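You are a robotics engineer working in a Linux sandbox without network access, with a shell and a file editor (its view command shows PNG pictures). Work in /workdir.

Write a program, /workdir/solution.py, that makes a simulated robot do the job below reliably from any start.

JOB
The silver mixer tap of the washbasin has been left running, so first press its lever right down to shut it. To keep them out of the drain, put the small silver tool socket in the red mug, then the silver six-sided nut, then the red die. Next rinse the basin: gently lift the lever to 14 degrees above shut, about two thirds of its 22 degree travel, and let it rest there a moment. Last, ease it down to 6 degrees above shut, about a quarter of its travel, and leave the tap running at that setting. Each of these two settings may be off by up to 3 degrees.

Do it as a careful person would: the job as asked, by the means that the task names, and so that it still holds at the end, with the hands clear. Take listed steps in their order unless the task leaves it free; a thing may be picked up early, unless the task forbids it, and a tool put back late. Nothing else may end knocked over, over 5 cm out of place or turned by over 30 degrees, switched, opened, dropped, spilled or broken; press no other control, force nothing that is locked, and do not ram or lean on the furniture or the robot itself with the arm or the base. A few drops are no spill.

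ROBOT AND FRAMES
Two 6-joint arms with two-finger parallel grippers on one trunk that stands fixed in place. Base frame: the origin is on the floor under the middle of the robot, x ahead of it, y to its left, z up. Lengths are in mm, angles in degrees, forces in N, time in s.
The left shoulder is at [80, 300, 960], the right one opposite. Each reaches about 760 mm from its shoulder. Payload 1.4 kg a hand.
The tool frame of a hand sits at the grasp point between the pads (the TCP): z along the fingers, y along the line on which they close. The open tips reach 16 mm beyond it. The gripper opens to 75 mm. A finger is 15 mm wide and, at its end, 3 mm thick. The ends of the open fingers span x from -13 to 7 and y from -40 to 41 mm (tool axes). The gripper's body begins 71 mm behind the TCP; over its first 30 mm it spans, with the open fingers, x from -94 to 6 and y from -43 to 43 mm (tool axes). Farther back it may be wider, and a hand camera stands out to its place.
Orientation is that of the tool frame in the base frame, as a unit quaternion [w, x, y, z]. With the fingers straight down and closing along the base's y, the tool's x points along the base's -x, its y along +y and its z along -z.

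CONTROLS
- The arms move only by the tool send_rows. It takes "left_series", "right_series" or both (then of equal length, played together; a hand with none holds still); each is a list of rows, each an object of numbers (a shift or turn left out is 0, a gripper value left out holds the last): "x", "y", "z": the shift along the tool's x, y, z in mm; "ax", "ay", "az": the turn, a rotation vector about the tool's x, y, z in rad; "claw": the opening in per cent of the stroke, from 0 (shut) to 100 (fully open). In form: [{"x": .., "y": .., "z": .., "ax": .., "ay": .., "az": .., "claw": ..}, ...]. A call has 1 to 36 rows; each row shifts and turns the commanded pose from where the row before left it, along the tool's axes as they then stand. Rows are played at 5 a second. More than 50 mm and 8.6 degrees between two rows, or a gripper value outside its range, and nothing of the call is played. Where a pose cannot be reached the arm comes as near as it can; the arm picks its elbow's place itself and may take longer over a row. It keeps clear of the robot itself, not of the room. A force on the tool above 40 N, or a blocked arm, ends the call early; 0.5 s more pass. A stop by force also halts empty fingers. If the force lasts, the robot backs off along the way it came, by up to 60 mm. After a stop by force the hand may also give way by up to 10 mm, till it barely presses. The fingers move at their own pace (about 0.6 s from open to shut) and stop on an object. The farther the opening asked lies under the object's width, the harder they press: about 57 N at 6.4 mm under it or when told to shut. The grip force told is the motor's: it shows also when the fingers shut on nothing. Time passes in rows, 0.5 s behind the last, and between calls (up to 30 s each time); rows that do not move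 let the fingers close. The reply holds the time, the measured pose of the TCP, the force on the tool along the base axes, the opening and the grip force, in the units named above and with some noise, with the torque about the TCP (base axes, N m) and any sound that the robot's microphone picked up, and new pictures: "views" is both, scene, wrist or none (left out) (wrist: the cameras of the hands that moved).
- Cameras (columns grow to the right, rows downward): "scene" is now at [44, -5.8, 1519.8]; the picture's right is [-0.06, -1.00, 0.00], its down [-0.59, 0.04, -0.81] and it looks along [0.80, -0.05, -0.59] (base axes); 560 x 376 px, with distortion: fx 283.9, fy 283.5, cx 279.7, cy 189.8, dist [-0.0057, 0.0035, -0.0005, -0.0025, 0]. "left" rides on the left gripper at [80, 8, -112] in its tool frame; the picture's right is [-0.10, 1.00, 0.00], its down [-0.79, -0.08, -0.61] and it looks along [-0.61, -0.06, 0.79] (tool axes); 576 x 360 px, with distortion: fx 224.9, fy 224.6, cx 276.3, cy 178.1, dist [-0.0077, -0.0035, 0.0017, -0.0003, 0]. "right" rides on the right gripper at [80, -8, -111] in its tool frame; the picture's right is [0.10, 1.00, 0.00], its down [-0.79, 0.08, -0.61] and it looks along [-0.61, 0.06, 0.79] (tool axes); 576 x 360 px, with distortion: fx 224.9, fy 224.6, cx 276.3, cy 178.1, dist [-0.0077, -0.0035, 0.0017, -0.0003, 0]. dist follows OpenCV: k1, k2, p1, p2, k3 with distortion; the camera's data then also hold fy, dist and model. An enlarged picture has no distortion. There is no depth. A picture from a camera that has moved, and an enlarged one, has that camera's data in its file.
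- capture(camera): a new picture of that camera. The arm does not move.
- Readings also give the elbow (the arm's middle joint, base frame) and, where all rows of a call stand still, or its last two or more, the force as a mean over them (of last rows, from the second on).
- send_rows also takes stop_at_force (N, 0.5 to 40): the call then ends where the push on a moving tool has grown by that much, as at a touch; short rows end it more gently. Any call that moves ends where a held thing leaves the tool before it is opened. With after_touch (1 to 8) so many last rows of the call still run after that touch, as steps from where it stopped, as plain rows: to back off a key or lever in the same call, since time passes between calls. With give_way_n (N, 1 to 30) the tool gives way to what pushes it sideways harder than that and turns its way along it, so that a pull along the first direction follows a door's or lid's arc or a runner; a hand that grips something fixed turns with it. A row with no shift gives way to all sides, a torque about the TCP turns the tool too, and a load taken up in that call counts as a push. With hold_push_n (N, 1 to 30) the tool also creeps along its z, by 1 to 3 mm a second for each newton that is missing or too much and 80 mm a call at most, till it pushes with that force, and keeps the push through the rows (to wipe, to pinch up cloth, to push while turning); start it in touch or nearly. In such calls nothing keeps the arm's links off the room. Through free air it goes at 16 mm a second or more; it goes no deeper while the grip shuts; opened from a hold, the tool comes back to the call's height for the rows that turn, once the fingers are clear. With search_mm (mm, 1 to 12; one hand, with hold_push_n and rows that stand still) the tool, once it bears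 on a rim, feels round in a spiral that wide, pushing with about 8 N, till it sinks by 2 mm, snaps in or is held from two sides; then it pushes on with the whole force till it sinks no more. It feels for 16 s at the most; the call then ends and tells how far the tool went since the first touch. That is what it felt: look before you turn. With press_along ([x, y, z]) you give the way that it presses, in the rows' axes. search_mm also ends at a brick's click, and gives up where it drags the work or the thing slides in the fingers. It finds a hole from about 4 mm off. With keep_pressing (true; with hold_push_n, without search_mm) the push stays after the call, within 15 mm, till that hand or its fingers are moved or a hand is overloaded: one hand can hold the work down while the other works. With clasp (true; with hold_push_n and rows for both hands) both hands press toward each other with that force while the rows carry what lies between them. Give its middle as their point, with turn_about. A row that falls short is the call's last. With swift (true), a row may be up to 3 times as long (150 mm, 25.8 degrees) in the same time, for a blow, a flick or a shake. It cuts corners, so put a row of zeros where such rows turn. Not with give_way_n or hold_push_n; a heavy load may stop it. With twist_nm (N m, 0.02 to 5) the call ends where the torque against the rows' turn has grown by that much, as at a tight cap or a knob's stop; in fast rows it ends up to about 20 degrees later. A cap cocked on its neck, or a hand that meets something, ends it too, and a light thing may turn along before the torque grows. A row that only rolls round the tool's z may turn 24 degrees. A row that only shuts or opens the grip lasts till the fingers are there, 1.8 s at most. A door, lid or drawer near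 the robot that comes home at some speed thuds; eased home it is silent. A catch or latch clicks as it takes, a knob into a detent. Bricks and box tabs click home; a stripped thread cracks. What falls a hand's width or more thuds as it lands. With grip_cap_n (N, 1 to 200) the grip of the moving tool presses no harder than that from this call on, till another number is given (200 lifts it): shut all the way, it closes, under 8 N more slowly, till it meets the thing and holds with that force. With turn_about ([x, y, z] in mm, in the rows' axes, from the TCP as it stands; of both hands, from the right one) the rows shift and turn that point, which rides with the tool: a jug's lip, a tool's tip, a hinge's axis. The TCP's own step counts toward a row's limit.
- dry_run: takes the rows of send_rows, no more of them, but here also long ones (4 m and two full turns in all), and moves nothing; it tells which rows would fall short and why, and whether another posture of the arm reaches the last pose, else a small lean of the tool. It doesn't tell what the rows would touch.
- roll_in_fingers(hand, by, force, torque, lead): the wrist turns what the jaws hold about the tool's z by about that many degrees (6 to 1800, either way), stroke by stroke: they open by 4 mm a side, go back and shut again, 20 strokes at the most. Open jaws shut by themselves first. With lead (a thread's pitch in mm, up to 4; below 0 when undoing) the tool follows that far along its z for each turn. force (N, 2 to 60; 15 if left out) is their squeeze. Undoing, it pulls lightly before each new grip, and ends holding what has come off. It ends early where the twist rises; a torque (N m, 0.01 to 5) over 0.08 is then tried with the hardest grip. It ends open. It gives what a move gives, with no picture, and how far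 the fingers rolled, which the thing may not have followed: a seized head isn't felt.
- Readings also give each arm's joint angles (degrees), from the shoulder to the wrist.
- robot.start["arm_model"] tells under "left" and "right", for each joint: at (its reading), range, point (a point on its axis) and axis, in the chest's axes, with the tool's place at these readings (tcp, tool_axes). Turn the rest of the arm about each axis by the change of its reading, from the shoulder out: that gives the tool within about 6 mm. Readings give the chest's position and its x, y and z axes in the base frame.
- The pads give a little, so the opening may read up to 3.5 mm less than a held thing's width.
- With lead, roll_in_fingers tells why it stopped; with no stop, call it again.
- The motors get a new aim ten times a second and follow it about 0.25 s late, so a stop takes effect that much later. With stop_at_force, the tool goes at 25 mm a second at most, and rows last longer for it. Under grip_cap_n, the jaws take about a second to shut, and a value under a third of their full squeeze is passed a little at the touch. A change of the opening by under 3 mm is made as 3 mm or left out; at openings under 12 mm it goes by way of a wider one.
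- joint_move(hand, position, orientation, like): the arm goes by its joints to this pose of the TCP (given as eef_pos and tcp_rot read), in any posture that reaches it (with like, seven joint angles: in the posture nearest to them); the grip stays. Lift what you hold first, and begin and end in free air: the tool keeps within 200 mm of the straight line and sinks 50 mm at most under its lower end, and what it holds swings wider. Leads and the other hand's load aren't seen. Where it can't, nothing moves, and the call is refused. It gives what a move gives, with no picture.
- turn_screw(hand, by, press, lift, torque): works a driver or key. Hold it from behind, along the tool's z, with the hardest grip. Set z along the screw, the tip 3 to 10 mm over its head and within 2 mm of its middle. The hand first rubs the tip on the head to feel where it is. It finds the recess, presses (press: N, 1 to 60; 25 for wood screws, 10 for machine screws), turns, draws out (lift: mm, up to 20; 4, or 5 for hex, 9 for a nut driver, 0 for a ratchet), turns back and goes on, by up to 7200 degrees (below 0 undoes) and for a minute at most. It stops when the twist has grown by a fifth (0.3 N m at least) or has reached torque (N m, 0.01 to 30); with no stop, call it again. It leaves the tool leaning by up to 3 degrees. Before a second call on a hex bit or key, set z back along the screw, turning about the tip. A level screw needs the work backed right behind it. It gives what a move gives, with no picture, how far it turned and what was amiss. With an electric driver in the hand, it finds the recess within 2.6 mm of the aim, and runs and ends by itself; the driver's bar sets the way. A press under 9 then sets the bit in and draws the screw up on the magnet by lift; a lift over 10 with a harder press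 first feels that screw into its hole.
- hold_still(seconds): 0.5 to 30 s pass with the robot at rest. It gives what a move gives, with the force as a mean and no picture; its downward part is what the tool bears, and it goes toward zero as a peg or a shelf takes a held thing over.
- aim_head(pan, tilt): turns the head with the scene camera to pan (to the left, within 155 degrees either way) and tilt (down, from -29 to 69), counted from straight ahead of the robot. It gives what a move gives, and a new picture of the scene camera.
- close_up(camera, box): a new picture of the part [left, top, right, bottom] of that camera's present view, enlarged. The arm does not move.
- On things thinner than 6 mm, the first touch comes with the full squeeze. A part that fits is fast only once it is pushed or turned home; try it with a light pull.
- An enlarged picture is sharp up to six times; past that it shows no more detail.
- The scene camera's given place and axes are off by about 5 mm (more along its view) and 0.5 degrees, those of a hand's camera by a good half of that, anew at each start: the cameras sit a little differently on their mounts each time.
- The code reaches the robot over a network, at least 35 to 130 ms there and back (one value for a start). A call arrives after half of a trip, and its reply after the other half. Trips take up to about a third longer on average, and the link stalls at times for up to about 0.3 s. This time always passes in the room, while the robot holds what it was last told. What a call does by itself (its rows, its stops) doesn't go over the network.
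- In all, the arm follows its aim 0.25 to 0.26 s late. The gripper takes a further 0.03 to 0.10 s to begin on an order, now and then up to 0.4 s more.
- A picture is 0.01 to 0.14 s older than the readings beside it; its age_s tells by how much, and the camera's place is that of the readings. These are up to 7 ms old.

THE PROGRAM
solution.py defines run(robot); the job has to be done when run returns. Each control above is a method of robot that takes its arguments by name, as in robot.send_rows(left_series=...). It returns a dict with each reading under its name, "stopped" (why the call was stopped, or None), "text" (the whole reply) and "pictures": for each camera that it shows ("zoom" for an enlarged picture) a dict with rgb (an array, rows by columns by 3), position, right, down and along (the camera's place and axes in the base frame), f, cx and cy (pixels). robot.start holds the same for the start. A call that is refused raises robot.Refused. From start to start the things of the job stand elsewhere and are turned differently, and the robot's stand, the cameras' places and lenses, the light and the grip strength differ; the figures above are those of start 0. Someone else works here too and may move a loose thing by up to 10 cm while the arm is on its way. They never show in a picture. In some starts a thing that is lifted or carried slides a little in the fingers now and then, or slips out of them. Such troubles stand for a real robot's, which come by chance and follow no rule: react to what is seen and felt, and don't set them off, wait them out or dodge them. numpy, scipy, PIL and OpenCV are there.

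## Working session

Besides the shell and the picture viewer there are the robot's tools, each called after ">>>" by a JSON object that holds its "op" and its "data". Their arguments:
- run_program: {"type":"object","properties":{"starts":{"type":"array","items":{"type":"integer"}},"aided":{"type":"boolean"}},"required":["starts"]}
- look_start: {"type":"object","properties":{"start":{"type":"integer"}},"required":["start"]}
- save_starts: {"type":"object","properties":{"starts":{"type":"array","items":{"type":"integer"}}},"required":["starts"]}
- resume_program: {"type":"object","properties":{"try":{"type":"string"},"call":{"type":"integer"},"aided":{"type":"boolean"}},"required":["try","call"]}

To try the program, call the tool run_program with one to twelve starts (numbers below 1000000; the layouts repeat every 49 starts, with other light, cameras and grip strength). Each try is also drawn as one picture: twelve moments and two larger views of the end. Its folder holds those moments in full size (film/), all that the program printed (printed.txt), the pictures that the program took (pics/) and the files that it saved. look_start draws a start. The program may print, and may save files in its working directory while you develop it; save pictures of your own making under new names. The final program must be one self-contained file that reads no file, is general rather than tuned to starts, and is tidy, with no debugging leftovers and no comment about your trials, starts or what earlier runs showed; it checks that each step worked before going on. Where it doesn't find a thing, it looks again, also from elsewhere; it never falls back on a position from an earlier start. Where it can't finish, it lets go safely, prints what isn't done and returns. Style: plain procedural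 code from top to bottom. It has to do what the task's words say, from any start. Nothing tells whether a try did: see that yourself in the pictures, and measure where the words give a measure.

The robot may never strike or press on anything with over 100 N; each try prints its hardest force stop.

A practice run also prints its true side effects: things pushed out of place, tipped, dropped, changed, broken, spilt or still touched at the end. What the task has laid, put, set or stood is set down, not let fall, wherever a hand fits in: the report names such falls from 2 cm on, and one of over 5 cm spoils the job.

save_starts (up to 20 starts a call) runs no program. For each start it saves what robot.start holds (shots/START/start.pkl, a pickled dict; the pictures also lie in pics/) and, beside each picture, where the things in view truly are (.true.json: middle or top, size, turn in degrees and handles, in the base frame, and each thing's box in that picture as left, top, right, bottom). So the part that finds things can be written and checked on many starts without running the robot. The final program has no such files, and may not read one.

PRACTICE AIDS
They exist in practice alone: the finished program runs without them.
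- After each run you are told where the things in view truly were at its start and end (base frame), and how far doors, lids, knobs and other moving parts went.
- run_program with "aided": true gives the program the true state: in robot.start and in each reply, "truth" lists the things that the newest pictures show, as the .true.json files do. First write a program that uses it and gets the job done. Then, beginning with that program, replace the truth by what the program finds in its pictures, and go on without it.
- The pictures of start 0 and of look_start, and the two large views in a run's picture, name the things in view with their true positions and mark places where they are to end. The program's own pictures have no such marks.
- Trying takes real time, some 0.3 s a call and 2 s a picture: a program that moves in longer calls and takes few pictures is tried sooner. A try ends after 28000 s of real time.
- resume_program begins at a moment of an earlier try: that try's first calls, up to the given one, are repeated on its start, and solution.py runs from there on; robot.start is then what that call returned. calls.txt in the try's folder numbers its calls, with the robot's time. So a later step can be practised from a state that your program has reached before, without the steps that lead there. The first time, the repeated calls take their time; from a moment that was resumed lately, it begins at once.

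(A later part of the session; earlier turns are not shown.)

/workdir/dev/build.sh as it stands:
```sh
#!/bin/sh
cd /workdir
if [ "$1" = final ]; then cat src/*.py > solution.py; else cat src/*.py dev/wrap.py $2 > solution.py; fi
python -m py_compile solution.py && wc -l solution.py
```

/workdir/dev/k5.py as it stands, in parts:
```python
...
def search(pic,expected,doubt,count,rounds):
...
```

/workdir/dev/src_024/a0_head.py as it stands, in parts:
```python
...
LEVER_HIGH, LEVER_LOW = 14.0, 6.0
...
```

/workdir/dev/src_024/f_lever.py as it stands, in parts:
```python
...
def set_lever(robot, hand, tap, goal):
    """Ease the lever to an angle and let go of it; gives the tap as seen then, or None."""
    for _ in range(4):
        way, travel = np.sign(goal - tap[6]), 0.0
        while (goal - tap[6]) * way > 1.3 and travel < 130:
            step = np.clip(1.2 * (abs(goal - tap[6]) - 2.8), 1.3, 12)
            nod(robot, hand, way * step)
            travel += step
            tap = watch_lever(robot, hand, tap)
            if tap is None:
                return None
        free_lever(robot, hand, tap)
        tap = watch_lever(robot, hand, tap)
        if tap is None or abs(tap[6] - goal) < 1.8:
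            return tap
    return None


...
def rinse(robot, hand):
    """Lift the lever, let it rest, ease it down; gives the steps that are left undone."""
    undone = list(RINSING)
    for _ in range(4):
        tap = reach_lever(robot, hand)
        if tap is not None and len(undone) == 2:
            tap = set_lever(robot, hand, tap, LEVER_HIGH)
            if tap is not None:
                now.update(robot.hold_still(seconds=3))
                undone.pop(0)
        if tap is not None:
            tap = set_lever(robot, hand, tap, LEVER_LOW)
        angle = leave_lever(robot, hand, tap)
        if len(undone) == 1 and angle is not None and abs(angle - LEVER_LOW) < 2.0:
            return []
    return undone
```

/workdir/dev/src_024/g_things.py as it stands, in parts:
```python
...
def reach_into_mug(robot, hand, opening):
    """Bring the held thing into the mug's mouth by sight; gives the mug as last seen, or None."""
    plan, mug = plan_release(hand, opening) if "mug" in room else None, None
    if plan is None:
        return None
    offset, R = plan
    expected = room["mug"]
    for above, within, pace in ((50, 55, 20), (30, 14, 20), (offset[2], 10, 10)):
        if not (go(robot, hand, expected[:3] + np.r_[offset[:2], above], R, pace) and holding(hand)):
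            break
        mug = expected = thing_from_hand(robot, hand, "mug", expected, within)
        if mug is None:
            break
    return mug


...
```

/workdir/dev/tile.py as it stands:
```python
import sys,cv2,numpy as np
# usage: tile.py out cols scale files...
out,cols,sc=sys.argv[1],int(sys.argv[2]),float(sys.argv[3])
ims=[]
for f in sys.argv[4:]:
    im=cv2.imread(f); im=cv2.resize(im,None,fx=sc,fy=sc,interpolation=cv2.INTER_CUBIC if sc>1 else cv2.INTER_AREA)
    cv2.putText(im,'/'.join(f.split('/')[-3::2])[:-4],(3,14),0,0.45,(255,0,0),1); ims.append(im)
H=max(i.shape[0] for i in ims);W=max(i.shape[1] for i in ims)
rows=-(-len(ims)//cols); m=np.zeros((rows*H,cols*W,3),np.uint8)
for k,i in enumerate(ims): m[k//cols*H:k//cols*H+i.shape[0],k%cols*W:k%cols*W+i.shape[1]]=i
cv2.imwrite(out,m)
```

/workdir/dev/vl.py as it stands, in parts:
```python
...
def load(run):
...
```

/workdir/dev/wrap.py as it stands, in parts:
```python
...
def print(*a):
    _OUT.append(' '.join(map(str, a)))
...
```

View /workdir/runs/024_start126/film.png

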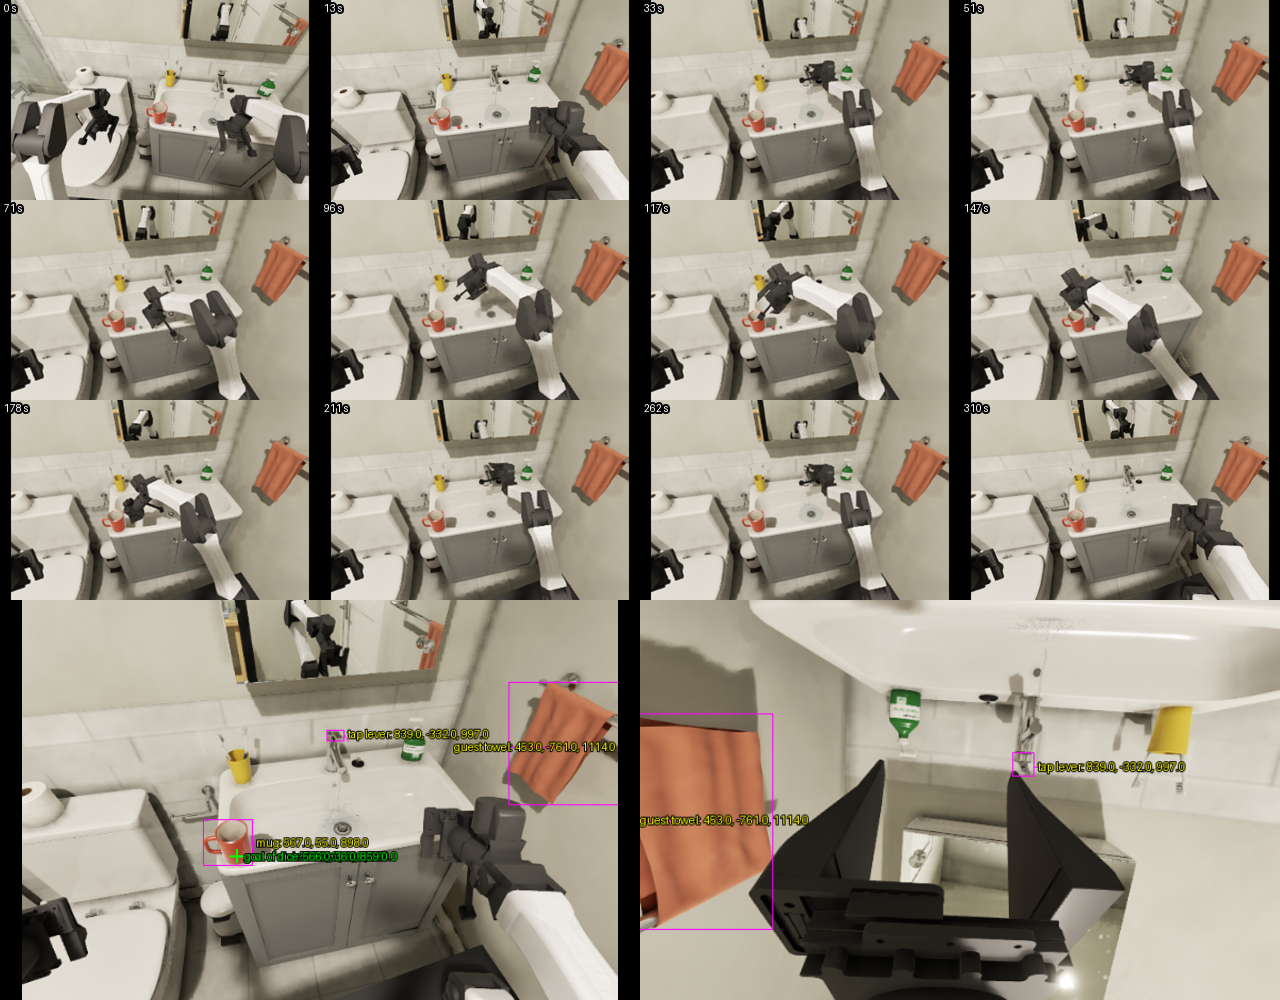

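```bash
cd /workdir && grep -B6 -A2 "held thing left" runs/012_start0/printed.txt runs/013_start10/printed.txt | sed 's/.*printed.txt.//' | cut -c1-170; cat > dev/creep.py <<'E'
import pickle,glob,sys,numpy as np
from scipy.spatial.transform import Rotation
np.set_printoptions(precision=0,suppress=True,linewidth=220)
for r in sorted(sum([glob.glob(f'runs/{a}*') for a in sys.argv[2:]],[])):
    L=pickle.load(open(r+'/log.pkl','rb')); out=[]
    for n,a,o in L:
        for h in('left','right'):
            if n=='send_rows' and o.get(h+'_grasp_force',0)>20:
                p=np.array(o[h+'_eef_pos']);R=Rotation.from_quat(np.roll(o[h+'_tcp_rot'],-1)).as_matrix()
                for t in o.get('truth',[]):
                    if t['name']==sys.argv[1] and np.linalg.norm(t['centre']-p)<50 and (t['centre'][2]>875 or not out):
                        out.append(f"{(t['centre']-p)@R} w{o[h+'_gripper_width']}".replace('  ',' ').replace('.]',']').replace('. ',' '))
    print(r[5:],' '.join(out[:6]))
E
python dev/creep.py socket 022 024
```

```text
#51 t66 thing_from_hand socket [-7.8  0.2  2.7  2.9  0.9 -0.   0. ] in tool [11.7  0.9 30. ] w 40.0 s0.48 [0.1s]
#52 t68 go right [495.   22.6 867.6] err [ 0.2 -0.5  0.3] lean 0 q4 63 F [3.9, 1.8, 4.2] [0.0s]
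#53 t68 thing_from_hand socket [-7.8 -2.7  3.2  3.1  2.2  0.   0. ] in tool [-1.4 -1.   1.3] w 40.0 s0.71 [0.1s]
#54 t71 grip right 0 -> 15.6 28.7 N at [491.4  23.1 868.6] [0.0s]
#54 t71 pick_up ==> True [0.4s]
#55 t73 go right [491.4  23.1 948.6] err [ 0.6 -1.3 -1.1] lean 0 q4 43 F [4.5, 2.9, 3.2] [0.0s]
#56 !! stopped in row 5 (right hand): the held thing left the tool; the commanded pose is now the measured one ['heard: thud, thud, thud']
#56 t75 go right [ 491.4   23.1 1000. ] err [  1.2  -0.4 -16.2] lean 2 q4 32 F [8.2, 6.8, 3.8] [0.0s]
#56 t75 put_in_mug ==> False [0.0s]
--
#126 t190 go left [ 558.1 -490.1  936.4] err [-83.8 133.2  -8.6] lean 95 q4 28 F [-3.6, 6.2, 2.5] [0.0s]
#127 t191 go left [ 558.1 -490.1  921.4] err [-84.2 133.8  -9.1] lean 95 q4 28 F [-3.9, 5.3, 1.9] [0.0s]
#128 t192 go left [ 558.1 -490.1  906.4] err [-83.9 133.    5.6] lean 95 q4 28 F [-2.2, 5.6, 1.9] [0.0s]
#129 t193 go left [ 558.1 -490.1  891.4] err [-83.1 133.1  16.2] lean 95 q4 28 F [-3.6, 5.3, 1.9] [0.0s]
PROBE 334 320 cmd 41 true [395.  192.4  31. ] tcp [411.7 183.7  57.6] w 15.4
#131 t194 go left [ 475.  -357.   952.6] err [-12.   18.5 -12.2] lean 78 q4 28 F [1.4, -4.2, -1.4] [0.0s]
#132 !! stopped in row 6 (left hand): the held thing left the tool; the commanded pose is now the measured one ['heard: thud']
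#132 t196 go left [ 544.9 -510.6  895.4] err [-79.6 152.   27.5] lean 88 q4 26 F [0.6, 0.6, 0.7] [0.0s]
PROBE 348 340 cmd 45 true [ 443.2  320.5 -846. ] tcp [421.4 184.9  72.9] w 0.0
022_start50 [ 1 3 10] w16.0 [ 1 2 11] w16.0 [ 0 2 11] w16.0 [-1 1 9] w15.7 [-1 1 8] w15.7 [0 1 9] w15.7
022_start53 [-0 1 10] w15.7 [-1 1 10] w15.7 [-0 1 14] w15.4 [-2 -2 10] w15.4 [-2 1 10] w15.4 [-2 2 10] w15.4
022_start56 [3 1 8] w15.0 [2 2 7] w15.0 [2 2 8] w15.0 [-1 -0 7] w15.0 [-0 -1 7] w15.0 [-1 1 7] w15.0
022_start59 [3 2 8] w15.1 [12 2 29] w14.7 [11 1 28] w14.7 [10 -0 28] w14.7 [10 -1 27] w14.7 [10 -0 27] w14.7
022_start61 [ 1 1 10] w15.3 [ 1 2 10] w15.3 [ 2 1 11] w15.3 [ 0 -0 9] w15.3 [-1 1 9] w15.3 [-0 1 8] w15.3
022_start66 [4 1 7] w15.6 [4 2 6] w15.6 [3 1 7] w15.6 [ 1 -1 5] w15.6 [ 2 -1 5] w15.6 [2 1 5] w15.6
022_start68 [-3 -3 5] w15.0 [-3 -3 6] w15.0 [-4 -3 6] w15.0 [-4 -3 5] w15.0 [-4 -3 4] w15.0 [-4 -2 4] w15.0
022_start72 [4 1 7] w15.1 [4 1 8] w15.1 [5 1 8] w15.1 [ 1 -1 6] w15.1 [ 1 -1 5] w15.1 [ 2 -0 6] w15.1
024_start104 [-2 -4 5] w16.0 [-2 -3 6] w15.8 [-3 -4 5] w15.8 [-3 -3 4] w15.8 [-3 -1 5] w15.8 [-3 -1 4] w15.8
024_start106 [ 0 -6 3] w15.8 [-0 -6 4] w15.8 [-1 -7 3] w15.5 [ 2 -4 1] w15.5 [ 1 -4 1] w15.5 [ 2 -4 1] w15.5
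024_start107 [35 4 4] w14.4 [39 2 1] w14.4 [38 3 4] w14.4 [34 3 3] w14.4 [35 7 3] w14.4 [35 8 2] w14.4
024_start111 [1 1 6] w15.3 [2 0 7] w15.3 [-0 1 5] w15.1 [ 1 -1 5] w15.0 [0 1 5] w15.0 [1 2 5] w15.0
024_start113 [-5 -4 7] w16.1 [-5 -4 7] w16.1 [-6 -5 7] w15.7 [-5 -3 5] w15.7 [-5 -3 5] w15.7 [-5 -3 5] w15.7
024_start116 [10 6 11] w14.8 [ 9 7 11] w14.8 [14 7 10] w14.8 [10 4 10] w14.8 [12 7 9] w14.8 [ 6 4 11] w14.8
024_start118 [ 3 8 10] w15.0 [ 4 8 10] w15.0 [10 -5 10] w15.0 [0 1 9] w15.0 [1 4 9] w15.0 [ 0 4 10] w15.0
024_start120 [-5 -5 7] w15.5 [-5 -2 8] w15.5 [-4 0 8] w15.5 [-3 -0 7] w15.5 [-3 0 5] w15.5 [-2 -3 5] w15.5
024_start122 [ 7 -10 -7] w15.0 [ 1 -11 -2] w16.0 [ -2 -11  3] w16.0 [-4 -7 4] w16.0 [-0 -8 -4] w16.0 [-0 -7 -4] w16.0
024_start124 [6 4 8] w16.2 [6 4 7] w16.2 [6 5 7] w16.2 [3 1 7] w16.2 [2 3 6] w15.8 [3 3 7] w15.8
024_start125 [4 3 6] w16.1 [4 2 6] w16.1 [5 2 8] w16.1 [ 1 -1 6] w16.1 [1 3 7] w16.1 [1 2 7] w16.1
024_start126 [-3 -1 3] w15.3
```

```bash
cd /workdir && cat > dev/lv2.py <<'E'
import sys,re,glob,numpy as np
for r in sorted(sum([glob.glob(f'/workdir/runs/{a}*') for a in sys.argv[1:]],[])):
    tr=open(r+'/trace.txt').read().split('\n')
    k=max([i for i,l in enumerate(tr) if 'stow ==> True' in l],default=None)
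    if k is None or not any('rinse ==>' in l for l in tr): continue
    seq=[];nods=[]
    for l in tr[k:]:
        m=re.search(r' nod (\S+)',l)
        if m: nods.append(float(m[1]))
        m=re.search(r'tap_from_hand \[.* (\S+?) ?\] true (\S+)',l)
        if m and nods:
            a=float(m[2]) if m[2]!='None' else float(m[1])
            if a>0.2: seq.append(f"{sum(nods):+.0f}:{a:.1f}")
            if sum(nods)<0: break
            nods=[]
    print(r.split('/')[-1][1:].replace('start',''),' '.join(seq))
E
python dev/lv2.py 019 021 022 024; python - <<'E'
import pickle,numpy as np
np.set_printoptions(precision=1,suppress=True,linewidth=200)
L=pickle.load(open('/workdir/runs/024_start111/log.pkl','rb'))
for i,(n,a,o) in enumerate(L[140:175],140):
    if n=='send_rows': print(i,len(a['right_series']),o['right_joint angles'],o['right_eef_pos'],o['right_ft_force'],o['right_wrist_torque'],[t.get('now') for t in L[i+1][2].get('truth',[]) if t['name']=='tap lever'])
E
```

```text
19_12 +12:1.0 +12:6.6 +6:13.1 +2:14.6 -28:14.6
19_18 +12:1.2 +12:6.1 +7:11.8 +2:13.7 -34:13.7
19_19 +12:1.3 +12:5.1 +8:9.6 +2:13.4 -35:13.5
19_20 +12:1.8 +12:7.8 +4:11.6 +2:13.4 -31:13.5
19_23 +12:0.7 +12:3.4 +10:12.5 +2:12.8 +2:15.6 -34:16.7
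19_26 +12:2.3 +12:8.3 +4:12.8 +2:13.0 +2:15.7 -34:15.8
19_27 +12:0.8 +12:5.4 +7:11.7 +2:14.3 -27:14.4
19_9 +12:2.7 +11:5.7 +7:11.4 +2:12.9 +2:14.2 -30:14.2
21_49 +12:0.9 +12:7.0 +5:9.8 +2:11.0 +1:13.0 -30:13.1
21_51 +12:2.4 +10:8.3 +4:11.4 +1:12.8 +1:14.4 -30:14.5
21_52 +12:2.5 +11:7.9 +4:10.2 +2:13.2 -29:13.8
21_54 +12:0.3 +12:2.7 +10:12.7 +1:13.0 -37:13.9
21_59 +12:0.3 +12:0.4 +12:0.5 +12:4.5 +8:9.9 +2:11.0 +1:11.1 +1:12.4 +1:12.5 +1:15.9 -37:16.9
21_60 +12:1.9 +11:8.9 +3:10.7 +1:12.8 -29:13.1
21_63 +12:0.8 +12:6.0 +6:10.0 +1:11.4 +1:11.5 +1:13.1 -30:13.2
21_65 +12:2.9 +10:10.9 +1:12.4 +1:13.8 -30:14.2
21_68 +12:1.5 +12:5.5 +7:10.2 +12:21.7 -35:22.0
21_70 +12:2.0 +11:9.1 +3:11.2 +1:13.0 -29:13.1
21_74 +12:1.1 +12:4.2 +9:11.4 +1:11.4 +1:13.8 -32:13.9
21_78 +12:0.9 +11:7.3 +5:10.7 +1:12.6 +1:12.6 +1:14.4 -29:14.5
22_50 +12:0.9 +12:8.5 +3:10.2 +1:13.4 -29:13.7
22_53 +12:1.6 +12:5.8 +7:10.5 +1:11.2 +1:11.3 +1:13.0 -36:13.2
22_56 +12:1.1 +12:7.5 +4:10.3 +1:10.3 +1:12.4 +1:12.6 +1:12.7 -37:12.9
22_59 +12:1.4 +12:4.9 +8:11.6 +1:11.6 +1:12.6 -32:13.6
22_61 +12:2.1 +11:7.2 +5:13.2 -34:13.9
22_66 +12:1.0 +12:8.3 +4:9.7 +2:13.1 -29:13.2
22_68 +12:1.6 +12:6.3 +6:12.4 +1:14.3 -31:14.4
22_72 +12:0.3 +12:4.2 +9:10.9 +1:11.0 +1:12.2 +1:12.7 +1:15.7 -27:16.3
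24_104 +12:1.9 +12:6.3 +6:9.3 +2:11.3 +1:14.0 -29:14.0
24_106 +12:1.2 +12:5.8 +6:12.6 -28:12.7
24_107 +12:0.6 +12:5.2 +7:10.5 +1:13.2 -32:13.4
24_111 +12:1.5 +12:6.2 +6:11.6 +1:11.7 +1:16.7 -25:16.8
24_113 +12:1.6 +12:4.7 +8:9.6 +2:12.5 +1:12.6 -36:13.2
24_116 +12:0.8 +12:6.1 +6:10.6 +1:12.7 +1:13.4 -35:14.2
24_118 +12:1.4 +12:5.0 +7:11.3 +1:11.3 +1:12.1 +1:14.4 -31:14.5
24_120 +12:2.5 +11:8.7 +3:10.1 +1:12.6 +1:13.6 -31:13.7
24_122 +12:1.4 +12:1.4 +12:2.1 +12:14.1 -33:14.2
24_124 +12:1.8 +11:6.3 +6:11.8 +1:12.4 +1:14.0 -31:14.1
24_125 +12:1.0 +12:6.3 +6:10.9 +1:11.9 +1:13.1 -30:13.3
24_126 +12:1.3 +12:7.3 +5:10.9 +1:12.2 +1:12.6 +1:15.9 -27:16.0
141 4 [10.1, 44.9, 0.0, 83.1, -35.7, 94.6, 90.3] [723.6, -150.9, 1033.9] [-8.4, -1.9, 0.6] [0.04, -0.04, -0.03] [-0.0]
143 5 [9.8, 51.6, 0.0, 71.3, -31.1, 94.3, 90.3] [752.7, -149.1, 1033.5] [-7.2, -0.5, -0.2] [0.02, -0.09, -0.03] [-0.0]
145 5 [9.6, 51.9, 0.0, 71.1, -33.0, 93.7, 90.3] [753.4, -149.0, 1039.7] [-4.1, -0.2, 0.9] [-0.01, 0.11, -0.05] [-0.0]
147 5 [9.6, 52.0, 0.0, 71.0, -34.7, 93.7, 90.1] [753.4, -149.1, 1047.2] [-2.5, -0.5, 1.4] [-0.02, 0.08, 0.0] [0.0]
149 5 [9.6, 52.5, 0.0, 71.0, -36.2, 93.7, 90.1] [754.0, -149.0, 1047.3] [-5.6, -0.8, 0.2] [0.0, 0.04, 0.01] [0.1]
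151 5 [9.5, 53.0, 0.0, 71.0, -38.2, 93.6, 90.0] [754.3, -149.0, 1048.6] [-3.9, -0.8, -1.2] [-0.02, 0.11, -0.01] [1.5]
153 5 [9.6, 53.4, 0.0, 71.0, -40.2, 93.8, 90.0] [754.1, -148.9, 1052.8] [-1.7, -0.1, -1.0] [-0.04, 0.18, 0.06] [6.2]
155 3 [9.6, 53.5, 0.0, 71.0, -41.7, 93.8, 89.8] [753.7, -149.5, 1058.1] [-1.1, -0.6, -0.6] [-0.05, 0.19, 0.07] [11.6]
157 2 [9.6, 53.5, 0.0, 71.0, -41.7, 93.8, 89.8] [753.7, -149.2, 1058.2] [-1.0, 0.6, -1.6] [-0.02, 0.2, 0.0] [11.7]
159 2 [9.5, 53.5, 0.0, 71.0, -42.9, 93.7, 89.9] [753.0, -149.7, 1063.2] [-3.0, 0.4, -0.5] [-0.04, 0.18, 0.0] [16.7]
161 4 [9.5, 53.5, 0.0, 71.0, -42.8, 93.7, 89.9] [753.0, -149.8, 1063.1] [-1.3, 0.1, -0.9] [-0.02, 0.06, 0.04] [16.8]
162 4 [9.5, 53.5, 0.0, 71.0, -42.5, 93.7, 90.0] [753.2, -149.7, 1062.0] [-3.3, 0.3, -1.6] [-0.01, -0.04, -0.03] [16.8]
163 3 [9.6, 53.4, 0.0, 70.9, -41.2, 93.7, 90.2] [753.7, -149.4, 1057.8] [-1.5, 0.0, -1.8] [0.02, -0.07, 0.0] [16.8]
165 2 [9.6, 53.4, 0.0, 70.9, -41.2, 93.7, 90.2] [753.7, -149.3, 1057.7] [-2.1, -0.7, -1.8] [0.0, -0.03, -0.02] [16.8]
167 2 [9.6, 53.4, 0.0, 70.9, -40.3, 93.7, 90.2] [754.1, -149.6, 1054.9] [-2.1, -0.6, -1.7] [0.0, -0.01, -0.03] [16.8]
169 2 [9.6, 53.4, 0.0, 70.9, -40.3, 93.7, 90.2] [754.1, -149.6, 1055.0] [-2.6, 0.2, -1.4] [-0.03, -0.08, -0.01] [16.8]
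171 2 [9.5, 53.4, 0.0, 70.5, -40.0, 93.7, 90.2] [754.8, -149.5, 1057.0] [-2.4, -0.3, -1.0] [-0.01, -0.07, -0.06] [16.8]
173 2 [9.6, 53.4, 0.0, 70.5, -39.8, 93.7, 90.2] [754.9, -149.3, 1056.0] [-0.2, 0.1, -0.9] [0.0, -0.07, -0.04] [16.8]
```

```bash
cd /workdir && python - <<'E'
import re,glob,numpy as np
np.set_printoptions(precision=2,suppress=True,linewidth=200)
rows=[]
for r in sorted(glob.glob('runs/019*')+glob.glob('runs/021*')+glob.glob('runs/022*')+glob.glob('runs/024*')):
    tr=open(r+'/trace.txt').read().split('\n'); nod=0
    for l in tr:
        m=re.search(r' nod (\S+)',l)
        if m: nod=float(m[1])
        m=re.search(r'tap_from_hand \[.* (\S+?) ?\] true (\S+) off \[([^\]]*)\]',l)
        if m and m[2]!='None':
            off=np.array(m[3].split(),float); rows.append((float(m[1]),float(m[2]),nod,off[1],off[2],int(r[5:8]),int(r.split('start')[1]))); nod=0
A=np.array(rows); e=A[:,0]-A[:,1]
for name,k in (('lift 10-14',(A[:,1]>10)&(A[:,1]<14)&(A[:,2]>0)&(A[:,3]<-6)),('free 11-17',(A[:,1]>11)&(A[:,1]<17)&(A[:,2]!=0)&(abs(A[:,3])<6)),('press 5-10',(A[:,1]>5)&(A[:,1]<10)&(A[:,2]<0)),('free 5-9',(A[:,1]>4)&(A[:,1]<9)&(A[:,2]!=0)&(abs(A[:,3])<7)),('left 5-9',(A[:,1]>4)&(A[:,1]<9)&(A[:,2]==0))):
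    print(name,k.sum(),np.percentile(e[k],[0,2,10,50,90,98,100]))
E
```

```text
lift 10-14 88 [-10.2   -0.5   -0.3    0.     0.1    0.13   0.2 ]
free 11-17 123 [-0.3  -0.2  -0.1   0.    0.18  0.26  0.4 ]
press 5-10 189 [-0.7 -0.4 -0.3  0.   0.2  0.3  0.5]
free 5-9 43 [-0.3  -0.22 -0.2   0.    0.1   0.22  0.3 ]
left 5-9 46 [-0.4  -0.31 -0.3  -0.1   0.35  0.84  2.1 ]
```

```bash
cd /workdir && python - <<'E'
def sub(p,old,new):
    s=open(p).read(); assert old in s,old; open(p,'w').write(s.replace(old,new))
sub('src/f_lever.py','''        while (goal - tap[6]) * way > 1.3 and travel < 130:
''','''        # The wrist moves in small jerks, larger ones when it lifts, so it stops a little short.
        while (goal - tap[6]) * way > (1.9 if way > 0 else 1.3) and travel < 130:
''')
sub('src/f_lever.py','abs(tap[6] - goal) < 1.8','abs(tap[6] - goal) < 2.1')
sub('src/f_lever.py','abs(angle - LEVER_LOW) < 2.0','abs(angle - LEVER_LOW) < 2.4')
sub('src/g_things.py','((50, 55, 20), (30, 14, 20)','((60, 55, 20), (30, 14, 20)')
E
python dev/creep.py nut 022 024 | cut -c1-110; python dev/creep.py dice 022 024 | cut -c1-110; python dev/tile.py dev/t.png 3 0.75 runs/024_start126/dbg_056.jpg runs/024_start122/dbg_061.jpg $(ls runs/022_start59/dbg_05[3-6].jpg | tail -1) $(ls runs/022_start59/dbg_06[0-2].jpg | head -1) runs/024_start125/dbg_053.jpg $(ls runs/024_start125/dbg_06[0-2].jpg | head -1); sed -n 55,60p runs/024_start126/calls.txt | cut -c1-200
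```

```text
022_start50 [ 6 3 18] w15.4 [ 6 3 19] w15.4 [ 5 4 19] w15.4 [ 3 1 16] w15.4 [ 4 3 16] w15.4 [ 4 3 16] w15.4
022_start53 [ 1 1 15] w15.1 [ 2 2 16] w15.1 [ 1 1 15] w15.1 [ 1 -1 14] w15.1 [ 1 2 15] w15.1 [ 1 2 15] w15.1
022_start56 [ 4 3 14] w15.3 [ 5 2 15] w15.3 [ 5 2 14] w15.3 [ 3 -1 14] w15.3 [ 3 -1 15] w15.3 [ 4 1 14] w15.3
022_start59 [ 9 5 16] w15.2 [ 9 4 17] w15.2 [ 8 4 16] w15.2 [ 6 -1 14] w15.2 [ 6 0 14] w15.2 [ 6 0 15] w15.2
022_start61 [37 32 0] w15.3 [ 3 1 16] w15.3 [ 3 2 16] w15.3 [ 3 -1 16] w15.3 [ 2 3 15] w15.3 [ 3 3 16] w15.3
022_start66 [ 6 2 13] w15.2 [ 5 1 14] w15.2 [ 4 2 14] w15.2 [ 3 -1 13] w15.2 [ 4 -1 13] w15.2 [ 4 0 13] w15.2
022_start68 [ 1 -2 12] w15.0 [ 0 -2 13] w15.0 [ 0 -2 13] w15.0 [ 0 -3 13] w15.0 [ 1 -2 12] w15.0 [ 0 -1 13] w1
022_start72 [39 12 0] w15.1 [ 6 1 16] w15.4 [ 6 1 15] w15.1 [ 5 -1 15] w15.1 [ 4 -0 13] w15.1 [ 4 0 13] w15.1
024_start104 [-1 -2 11] w15.1 [-0 -3 11] w15.1 [-0 -3 12] w15.1 [ 0 -2 14] w15.1 [ 1 -1 15] w15.1 [ 1 -1 14] w
024_start106 [-1 -6 13] w15.2 [-2 -5 14] w15.0 [-2 -5 13] w15.0 [-1 -4 13] w15.0 [-1 -2 12] w15.0 [-1 -3 12] w
024_start107 [14 18 23] w15.3 [18 20 20] w15.3 [23 21 18] w15.3 [30 3 16] w15.3 [30 7 15] w15.3 [29 7 16] w15.
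024_start111 [ 2 1 13] w15.3 [ 4 1 14] w15.3 [ 2 1 15] w15.3 [ 2 1 15] w15.3 [ 3 2 15] w15.3 [ 4 1 15] w15.3
024_start113 [-3 -5 15] w15.0 [-3 -3 16] w15.0 [-4 -4 16] w15.0 [-4 -3 14] w15.0 [-4 -3 14] w15.0 [-3 -3 14] w
024_start116 [ 9 6 18] w15.2 [ 9 6 19] w15.2 [11 6 19] w15.2 [12 3 17] w15.2 [14 7 17] w15.2 [ 9 4 19] w15.2
024_start118 [ 8 4 15] w15.2 [ 9 5 17] w15.2 [10 3 16] w15.2 [ 7 2 17] w15.2 [ 7 2 16] w15.2 [ 8 2 17] w15.2
024_start120 [-5 -9 14] w15.0 [-4 -8 15] w15.0 [-5 -3 15] w15.0 [-3 -2 14] w15.0 [-3 1 14] w15.0 [-2 -4 13] w1
024_start122 [ -1 -11  7] w15.3 [ -2 -11 13] w15.3 [ -2 -11 15] w15.3 [-4 -7 14] w15.3 [ 0 -7 6] w15.3 [ 1 -7 
024_start124 [ 3 1 17] w15.1 [ 4 3 18] w15.1 [ 3 2 18] w15.1 [ 2 1 17] w15.1 [ 2 4 17] w15.1 [ 3 3 17] w15.1
024_start125 [39 28 -3] w16.1 [ 4 3 16] w15.2 [ 4 2 16] w15.2 [ 4 -1 15] w15.2 [ 4 3 15] w15.2 [ 4 2 15] w15.2
024_start126 [-1 1 12] w15.1 [-0 -0 14] w15.1 [-0 1 13] w15.1 [ 1 -0 12] w15.1 [ 2 0 14] w15.1 [ 2 2 12] w15.1
022_start50 [ 3 2 12] w15.4 [ 4 2 14] w15.4 [ 2 2 13] w15.4 [ 0 -0 12] w15.4 [ 0 1 13] w15.4 [ 0 -0 12] w15.0
022_start53 [-2 2 19] w14.8 [-0 2 19] w14.8 [-1 1 19] w14.8 [-3 -0 18] w14.8 [-2 1 19] w14.8 [-2 1 19] w14.8
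022_start56 [ 3 2 16] w15.3 [ 4 1 16] w15.3 [ 5 1 15] w15.3 [ 3 -1 13] w15.0 [ 3 -1 13] w15.0 [ 4 0 14] w15.0
022_start59 [ 2 2 18] w15.1 [ 4 1 18] w15.1 [ 3 2 18] w15.1 [ 2 -0 16] w15.0 [ 1 2 16] w15.0 [ 2 3 16] w15.0
022_start61 [ 1 1 11] w15.3 [ 1 2 12] w15.3 [ 1 2 12] w15.3 [ 1 0 11] w15.3 [ 2 3 12] w15.3 [ 2 3 12] w15.3
022_start66 [-2 5 10] w14.8 [-2 5 10] w14.8 [-1 5 10] w14.8 [-1 3 10] w14.8 [-1 3 11] w14.8 [-1 3 11] w14.8
022_start68 [ 9 2 15] w15.0 [ 9 1 14] w15.0 [ 9 2 15] w15.0 [11 -5 16] w15.0 [10 -3 16] w15.0 [11 -2 16] w15.0
022_start72 [-0 2 14] w15.1 [ 0 1 15] w15.1 [ 0 2 16] w15.1 [ 0 -0 14] w15.1 [-0 -0 14] w15.1 [ 0 -1 15] w15.1
024_start104 [-2 -2 12] w15.1 [-2 -3 13] w15.1 [-2 -2 12] w15.1 [-2 -3 9] w15.1 [-2 -0 10] w15.1 [-2 -1 9] w15
024_start106 [-12  8 10] w15.0 [-11  7 10] w15.0 [-11  7 10] w15.0 [-9 2 12] w15.0 [-9 7 9] w15.0 [-9 9 8] w15
024_start107 [ 17 -14 25] w15.0 [ 17 -14 25] w15.0 [ 16 -13 25] w15.0 [27 -3 19] w15.0 [28 -1 18] w15.0 [27 1 
024_start111 [-4 1 13] w15.0 [-4 1 14] w15.0 [-3 1 14] w15.0 [-2 -1 15] w15.0 [-2 2 15] w15.0 [-2 2 15] w15.0
024_start113 [-1 1 15] w15.0 [-1 1 15] w15.0 [-1 -0 15] w15.0 [ 0 1 14] w15.0 [ 2 1 14] w15.0 [ 2 3 14] w15.0
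024_start116 [ 2 6 21] w15.2 [ 3 5 22] w15.2 [ 3 4 22] w15.2 [ 8 5 18] w15.2 [ 9 8 17] w15.2 [ 4 4 20] w15.2
024_start118 [ 5 -2 18] w15.2 [ 4 -2 18] w15.2 [ 3 -1 17] w15.2 [ 7 -3 16] w15.2 [ 7 1 16] w15.2 [ 6 1 16] w15
024_start120 [27 4 -6] w15.5 [-3 -6 8] w15.2 [-5 -4 11] w15.0 [-6 0 11] w15.0 [-5 -2 9] w15.0 [-5 -5 9] w15.0
024_start122 [13 35 -4] w15.0 [-4 -8 3] w15.3 [-4 -9 3] w15.3 [-10 -7 14] w15.3 [-6 -5 6] w15.3 [-6 -5 5] w15.
024_start124 [ 9 -8 15] w15.1 [ 9 -7 16] w15.1 [ 9 -6 16] w15.1 [11 -8 16] w15.1 [10 -9 16] w15.1 [11 -9 17] w
024_start125 [ 0 2 16] w15.2 [ 0 3 17] w15.2 [ 0 1 16] w15.0 [-0 -0 15] w15.0 [ 1 2 16] w15.0 [ 0 2 15] w15.0
024_start126 [-35  0 29] w15.1 [-2 -0 10] w14.9 [-3 1 10] w14.9 [-1 0 9] w14.9 [-1 0 10] w14.9 [-0 1 9] w14.9
55 71.2 s send_rows
56 71.3 s close_up
57 73.4 s send_rows
58 75.8 s send_rows
59 77.2 s send_rows
60 78.6 s send_rows
```

View /workdir/dev/t.png

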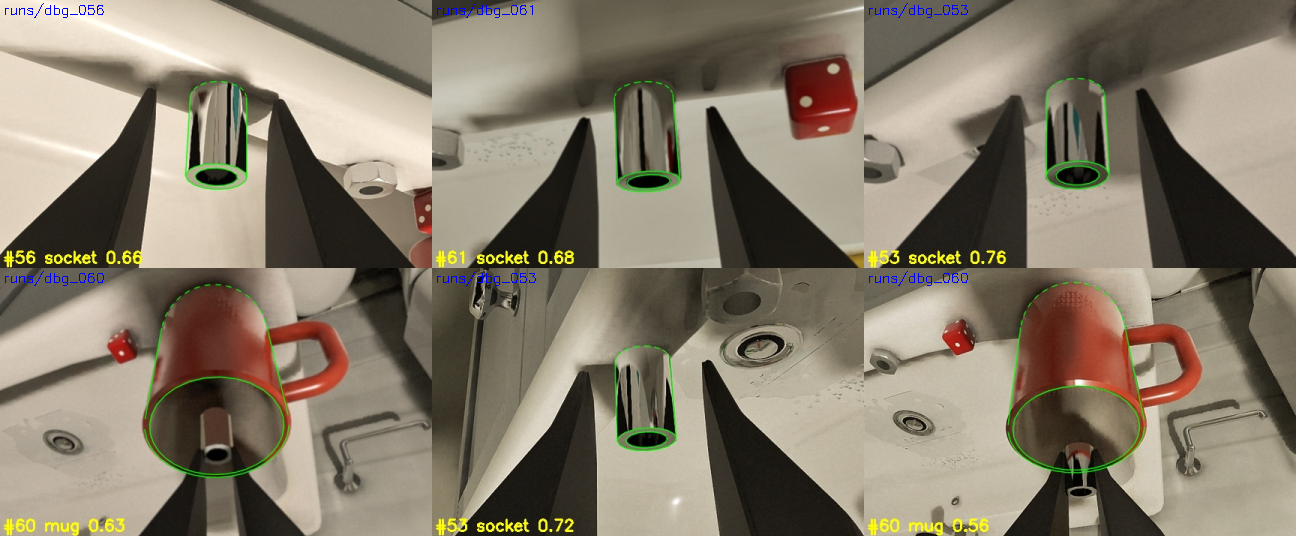

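```bash
cd /workdir && cat > solution.py <<'E'
import numpy as np
from scipy.spatial.transform import Rotation
CAP=25
def run(robot):
    s=robot.start; h=min(('left','right'),key=lambda h:s[h+'_eef_pos'][2]) if 'left_eef_pos' in s else None
    if h is None:
        s=robot.hold_still(seconds=0.5); h=min(('left','right'),key=lambda h:s[h+'_eef_pos'][2])
    def show(o):
        p=np.array(o[h+'_eef_pos']); t=[t['centre'] for t in o.get('truth',[]) if t['name']=='socket']
        print(o['time_s'],p[2],o[h+'_gripper_width'],o[h+'_grasp_force'],o['stopped'],(t[0]-p).round(0) if t else None)
    o=robot.send_rows(**{h+'_series':[{'claw':0}]+[{}]*7},**({'grip_cap_n':CAP} if CAP else {})); show(o)
    R=Rotation.from_quat(np.roll(o[h+'_tcp_rot'],-1)).as_matrix(); d=np.array([0,0,11.])@R
    for k in range(2):
        o=robot.send_rows(**{h+'_series':[dict(zip('xyz',d.tolist()))]*5+[{}]}); show(o)
    show(robot.hold_still(seconds=4))
E
```

```text
(no output)
```

>>> {"op": "resume_program", "data": {"try": "024_start126", "call": 55, "aided": true}}

```text
start 126: the program ran to its end; ended at 83 s after 4 calls; force stops 0; side effects: socket on the floor; picture: runs/025_start126/film.png
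truly, at the start (base frame, mm): tap lever middle [843.0, -333.0, 1001.0], turned to 20.0 degrees (shut 0.0, open 22.0); socket middle [506.0, -148.0, 863.0], turned 166.0 degrees; mug middle [567.0, 55.0, 898.0], turned 84.0 degrees; nut middle [525.0, -76.0, 854.0], turned -96.0 degrees; dice middle [529.0, -36.0, 858.0], turned -96.0 degrees
truly, at the end (base frame, mm): tap lever middle [838.0, -332.0, 996.0], turned to -0.0 degrees (shut 0.0, open 22.0); socket middle [435.0, -158.0, 8.0], turned 55.0 degrees; mug middle [567.0, 55.0, 898.0], turned 84.0 degrees; nut middle [525.0, -76.0, 854.0], turned -96.0 degrees; dice middle [529.0, -36.0, 858.0], turned -96.0 degrees; toothbrush middle [895.0, -39.0, 948.0], turned -71.0 degrees; toothbrush middle [880.0, 8.0, 948.0], turned 113.0 degrees; plastic cup middle [887.0, -15.0, 900.0], turned -96.0 degrees
truly, parts that move: tap lever turns from 0 (shut) to 22 (open) degrees: 20 at the start, -0 to 20 on the way, -0 at the end; soap dispenser pump slides from 0 (shut) to 13 (open) mm: -0 at the start, -0 to -0 on the way, -0 at the end; left vanity unit door turns from 0 (shut) to 108 (open) degrees: 0 at the start, 0 to 0 on the way, 0 at the end
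74.4 864.7 15.7 22.1 None [ 4.  0. -2.]
76.7 904.3 0.0 0.0 stopped in row 6 (right hand): the held thing left the tool; the commanded pose is now the measured one [ -74.  -18. -895.]
78.6 953.1 0.0 0.0 None [ -67.   -6. -945.]
83.2 953.1 0.0 0.1 None [ -67.   -6. -945.]
```

>>> {"op": "resume_program", "data": {"try": "024_start122", "call": 60, "aided": true}}

```text
start 122: the program ran to its end; ended at 86 s after 4 calls; force stops 0; side effects: socket is still touched; picture: runs/026_start122/film.png
truly, at the start (base frame, mm): tap lever middle [850.0, -259.0, 1001.0], turned to 20.0 degrees (shut 0.0, open 22.0); socket middle [514.0, -22.0, 863.0], turned -163.0 degrees; mug middle [557.0, 115.0, 898.0], turned 87.0 degrees; nut middle [515.0, -94.0, 854.0], turned 152.0 degrees; dice middle [522.0, 23.0, 858.0], turned -93.0 degrees
truly, at the end (base frame, mm): tap lever middle [845.0, -259.0, 996.0], turned to -0.0 degrees (shut 0.0, open 22.0); socket middle [525.0, -28.0, 931.0], turned -173.0 degrees; mug middle [557.0, 115.0, 898.0], turned 87.0 degrees; nut middle [515.0, -94.0, 854.0], turned 152.0 degrees; dice middle [522.0, 23.0, 858.0], turned -93.0 degrees; toothbrush middle [871.0, 83.0, 948.0], turned 115.0 degrees; plastic cup middle [880.0, 59.0, 900.0], turned -93.0 degrees; toothbrush middle [888.0, 36.0, 948.0], turned -69.0 degrees; guest towel middle [480.0, -705.0, 1114.0], its own corners [[407.0, -712.0, 987.0], [565.0, -726.0, 993.0], [547.0, -697.0, 991.0], [389.0, -690.0, 1000.0]], 7% lying open
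truly, parts that move: tap lever turns from 0 (shut) to 22 (open) degrees: 20 at the start, -0 to 20 on the way, -0 at the end; soap dispenser pump slides from 0 (shut) to 13 (open) mm: -0 at the start, -0 to -0 on the way, -0 at the end; left vanity unit door turns from 0 (shut) to 108 (open) degrees: 0 at the start, 0 to 0 on the way, 0 at the end
78.4 861.1 15.0 23.5 None [-13.  -8.   2.]
80.2 906.9 15.0 25.2 None [ -9.  -8. -14.]
81.6 950.7 15.0 25.9 None [ -1. -12. -20.]
86.2 950.8 15.0 25.3 None [ -1. -12. -20.]
```

```bash
cd /workdir && dev/build.sh final && md5sum solution.py && cp solution.py dev/final_027.py && grep -nE "open\(|pickle|truth|print\(" solution.py
```

```text
1181 solution.py
888c45a46b8e23373fb8bfdad3edb96b  solution.py
1181:    print("Not done: " + "; ".join(undone) if undone else "The job is done.")
```

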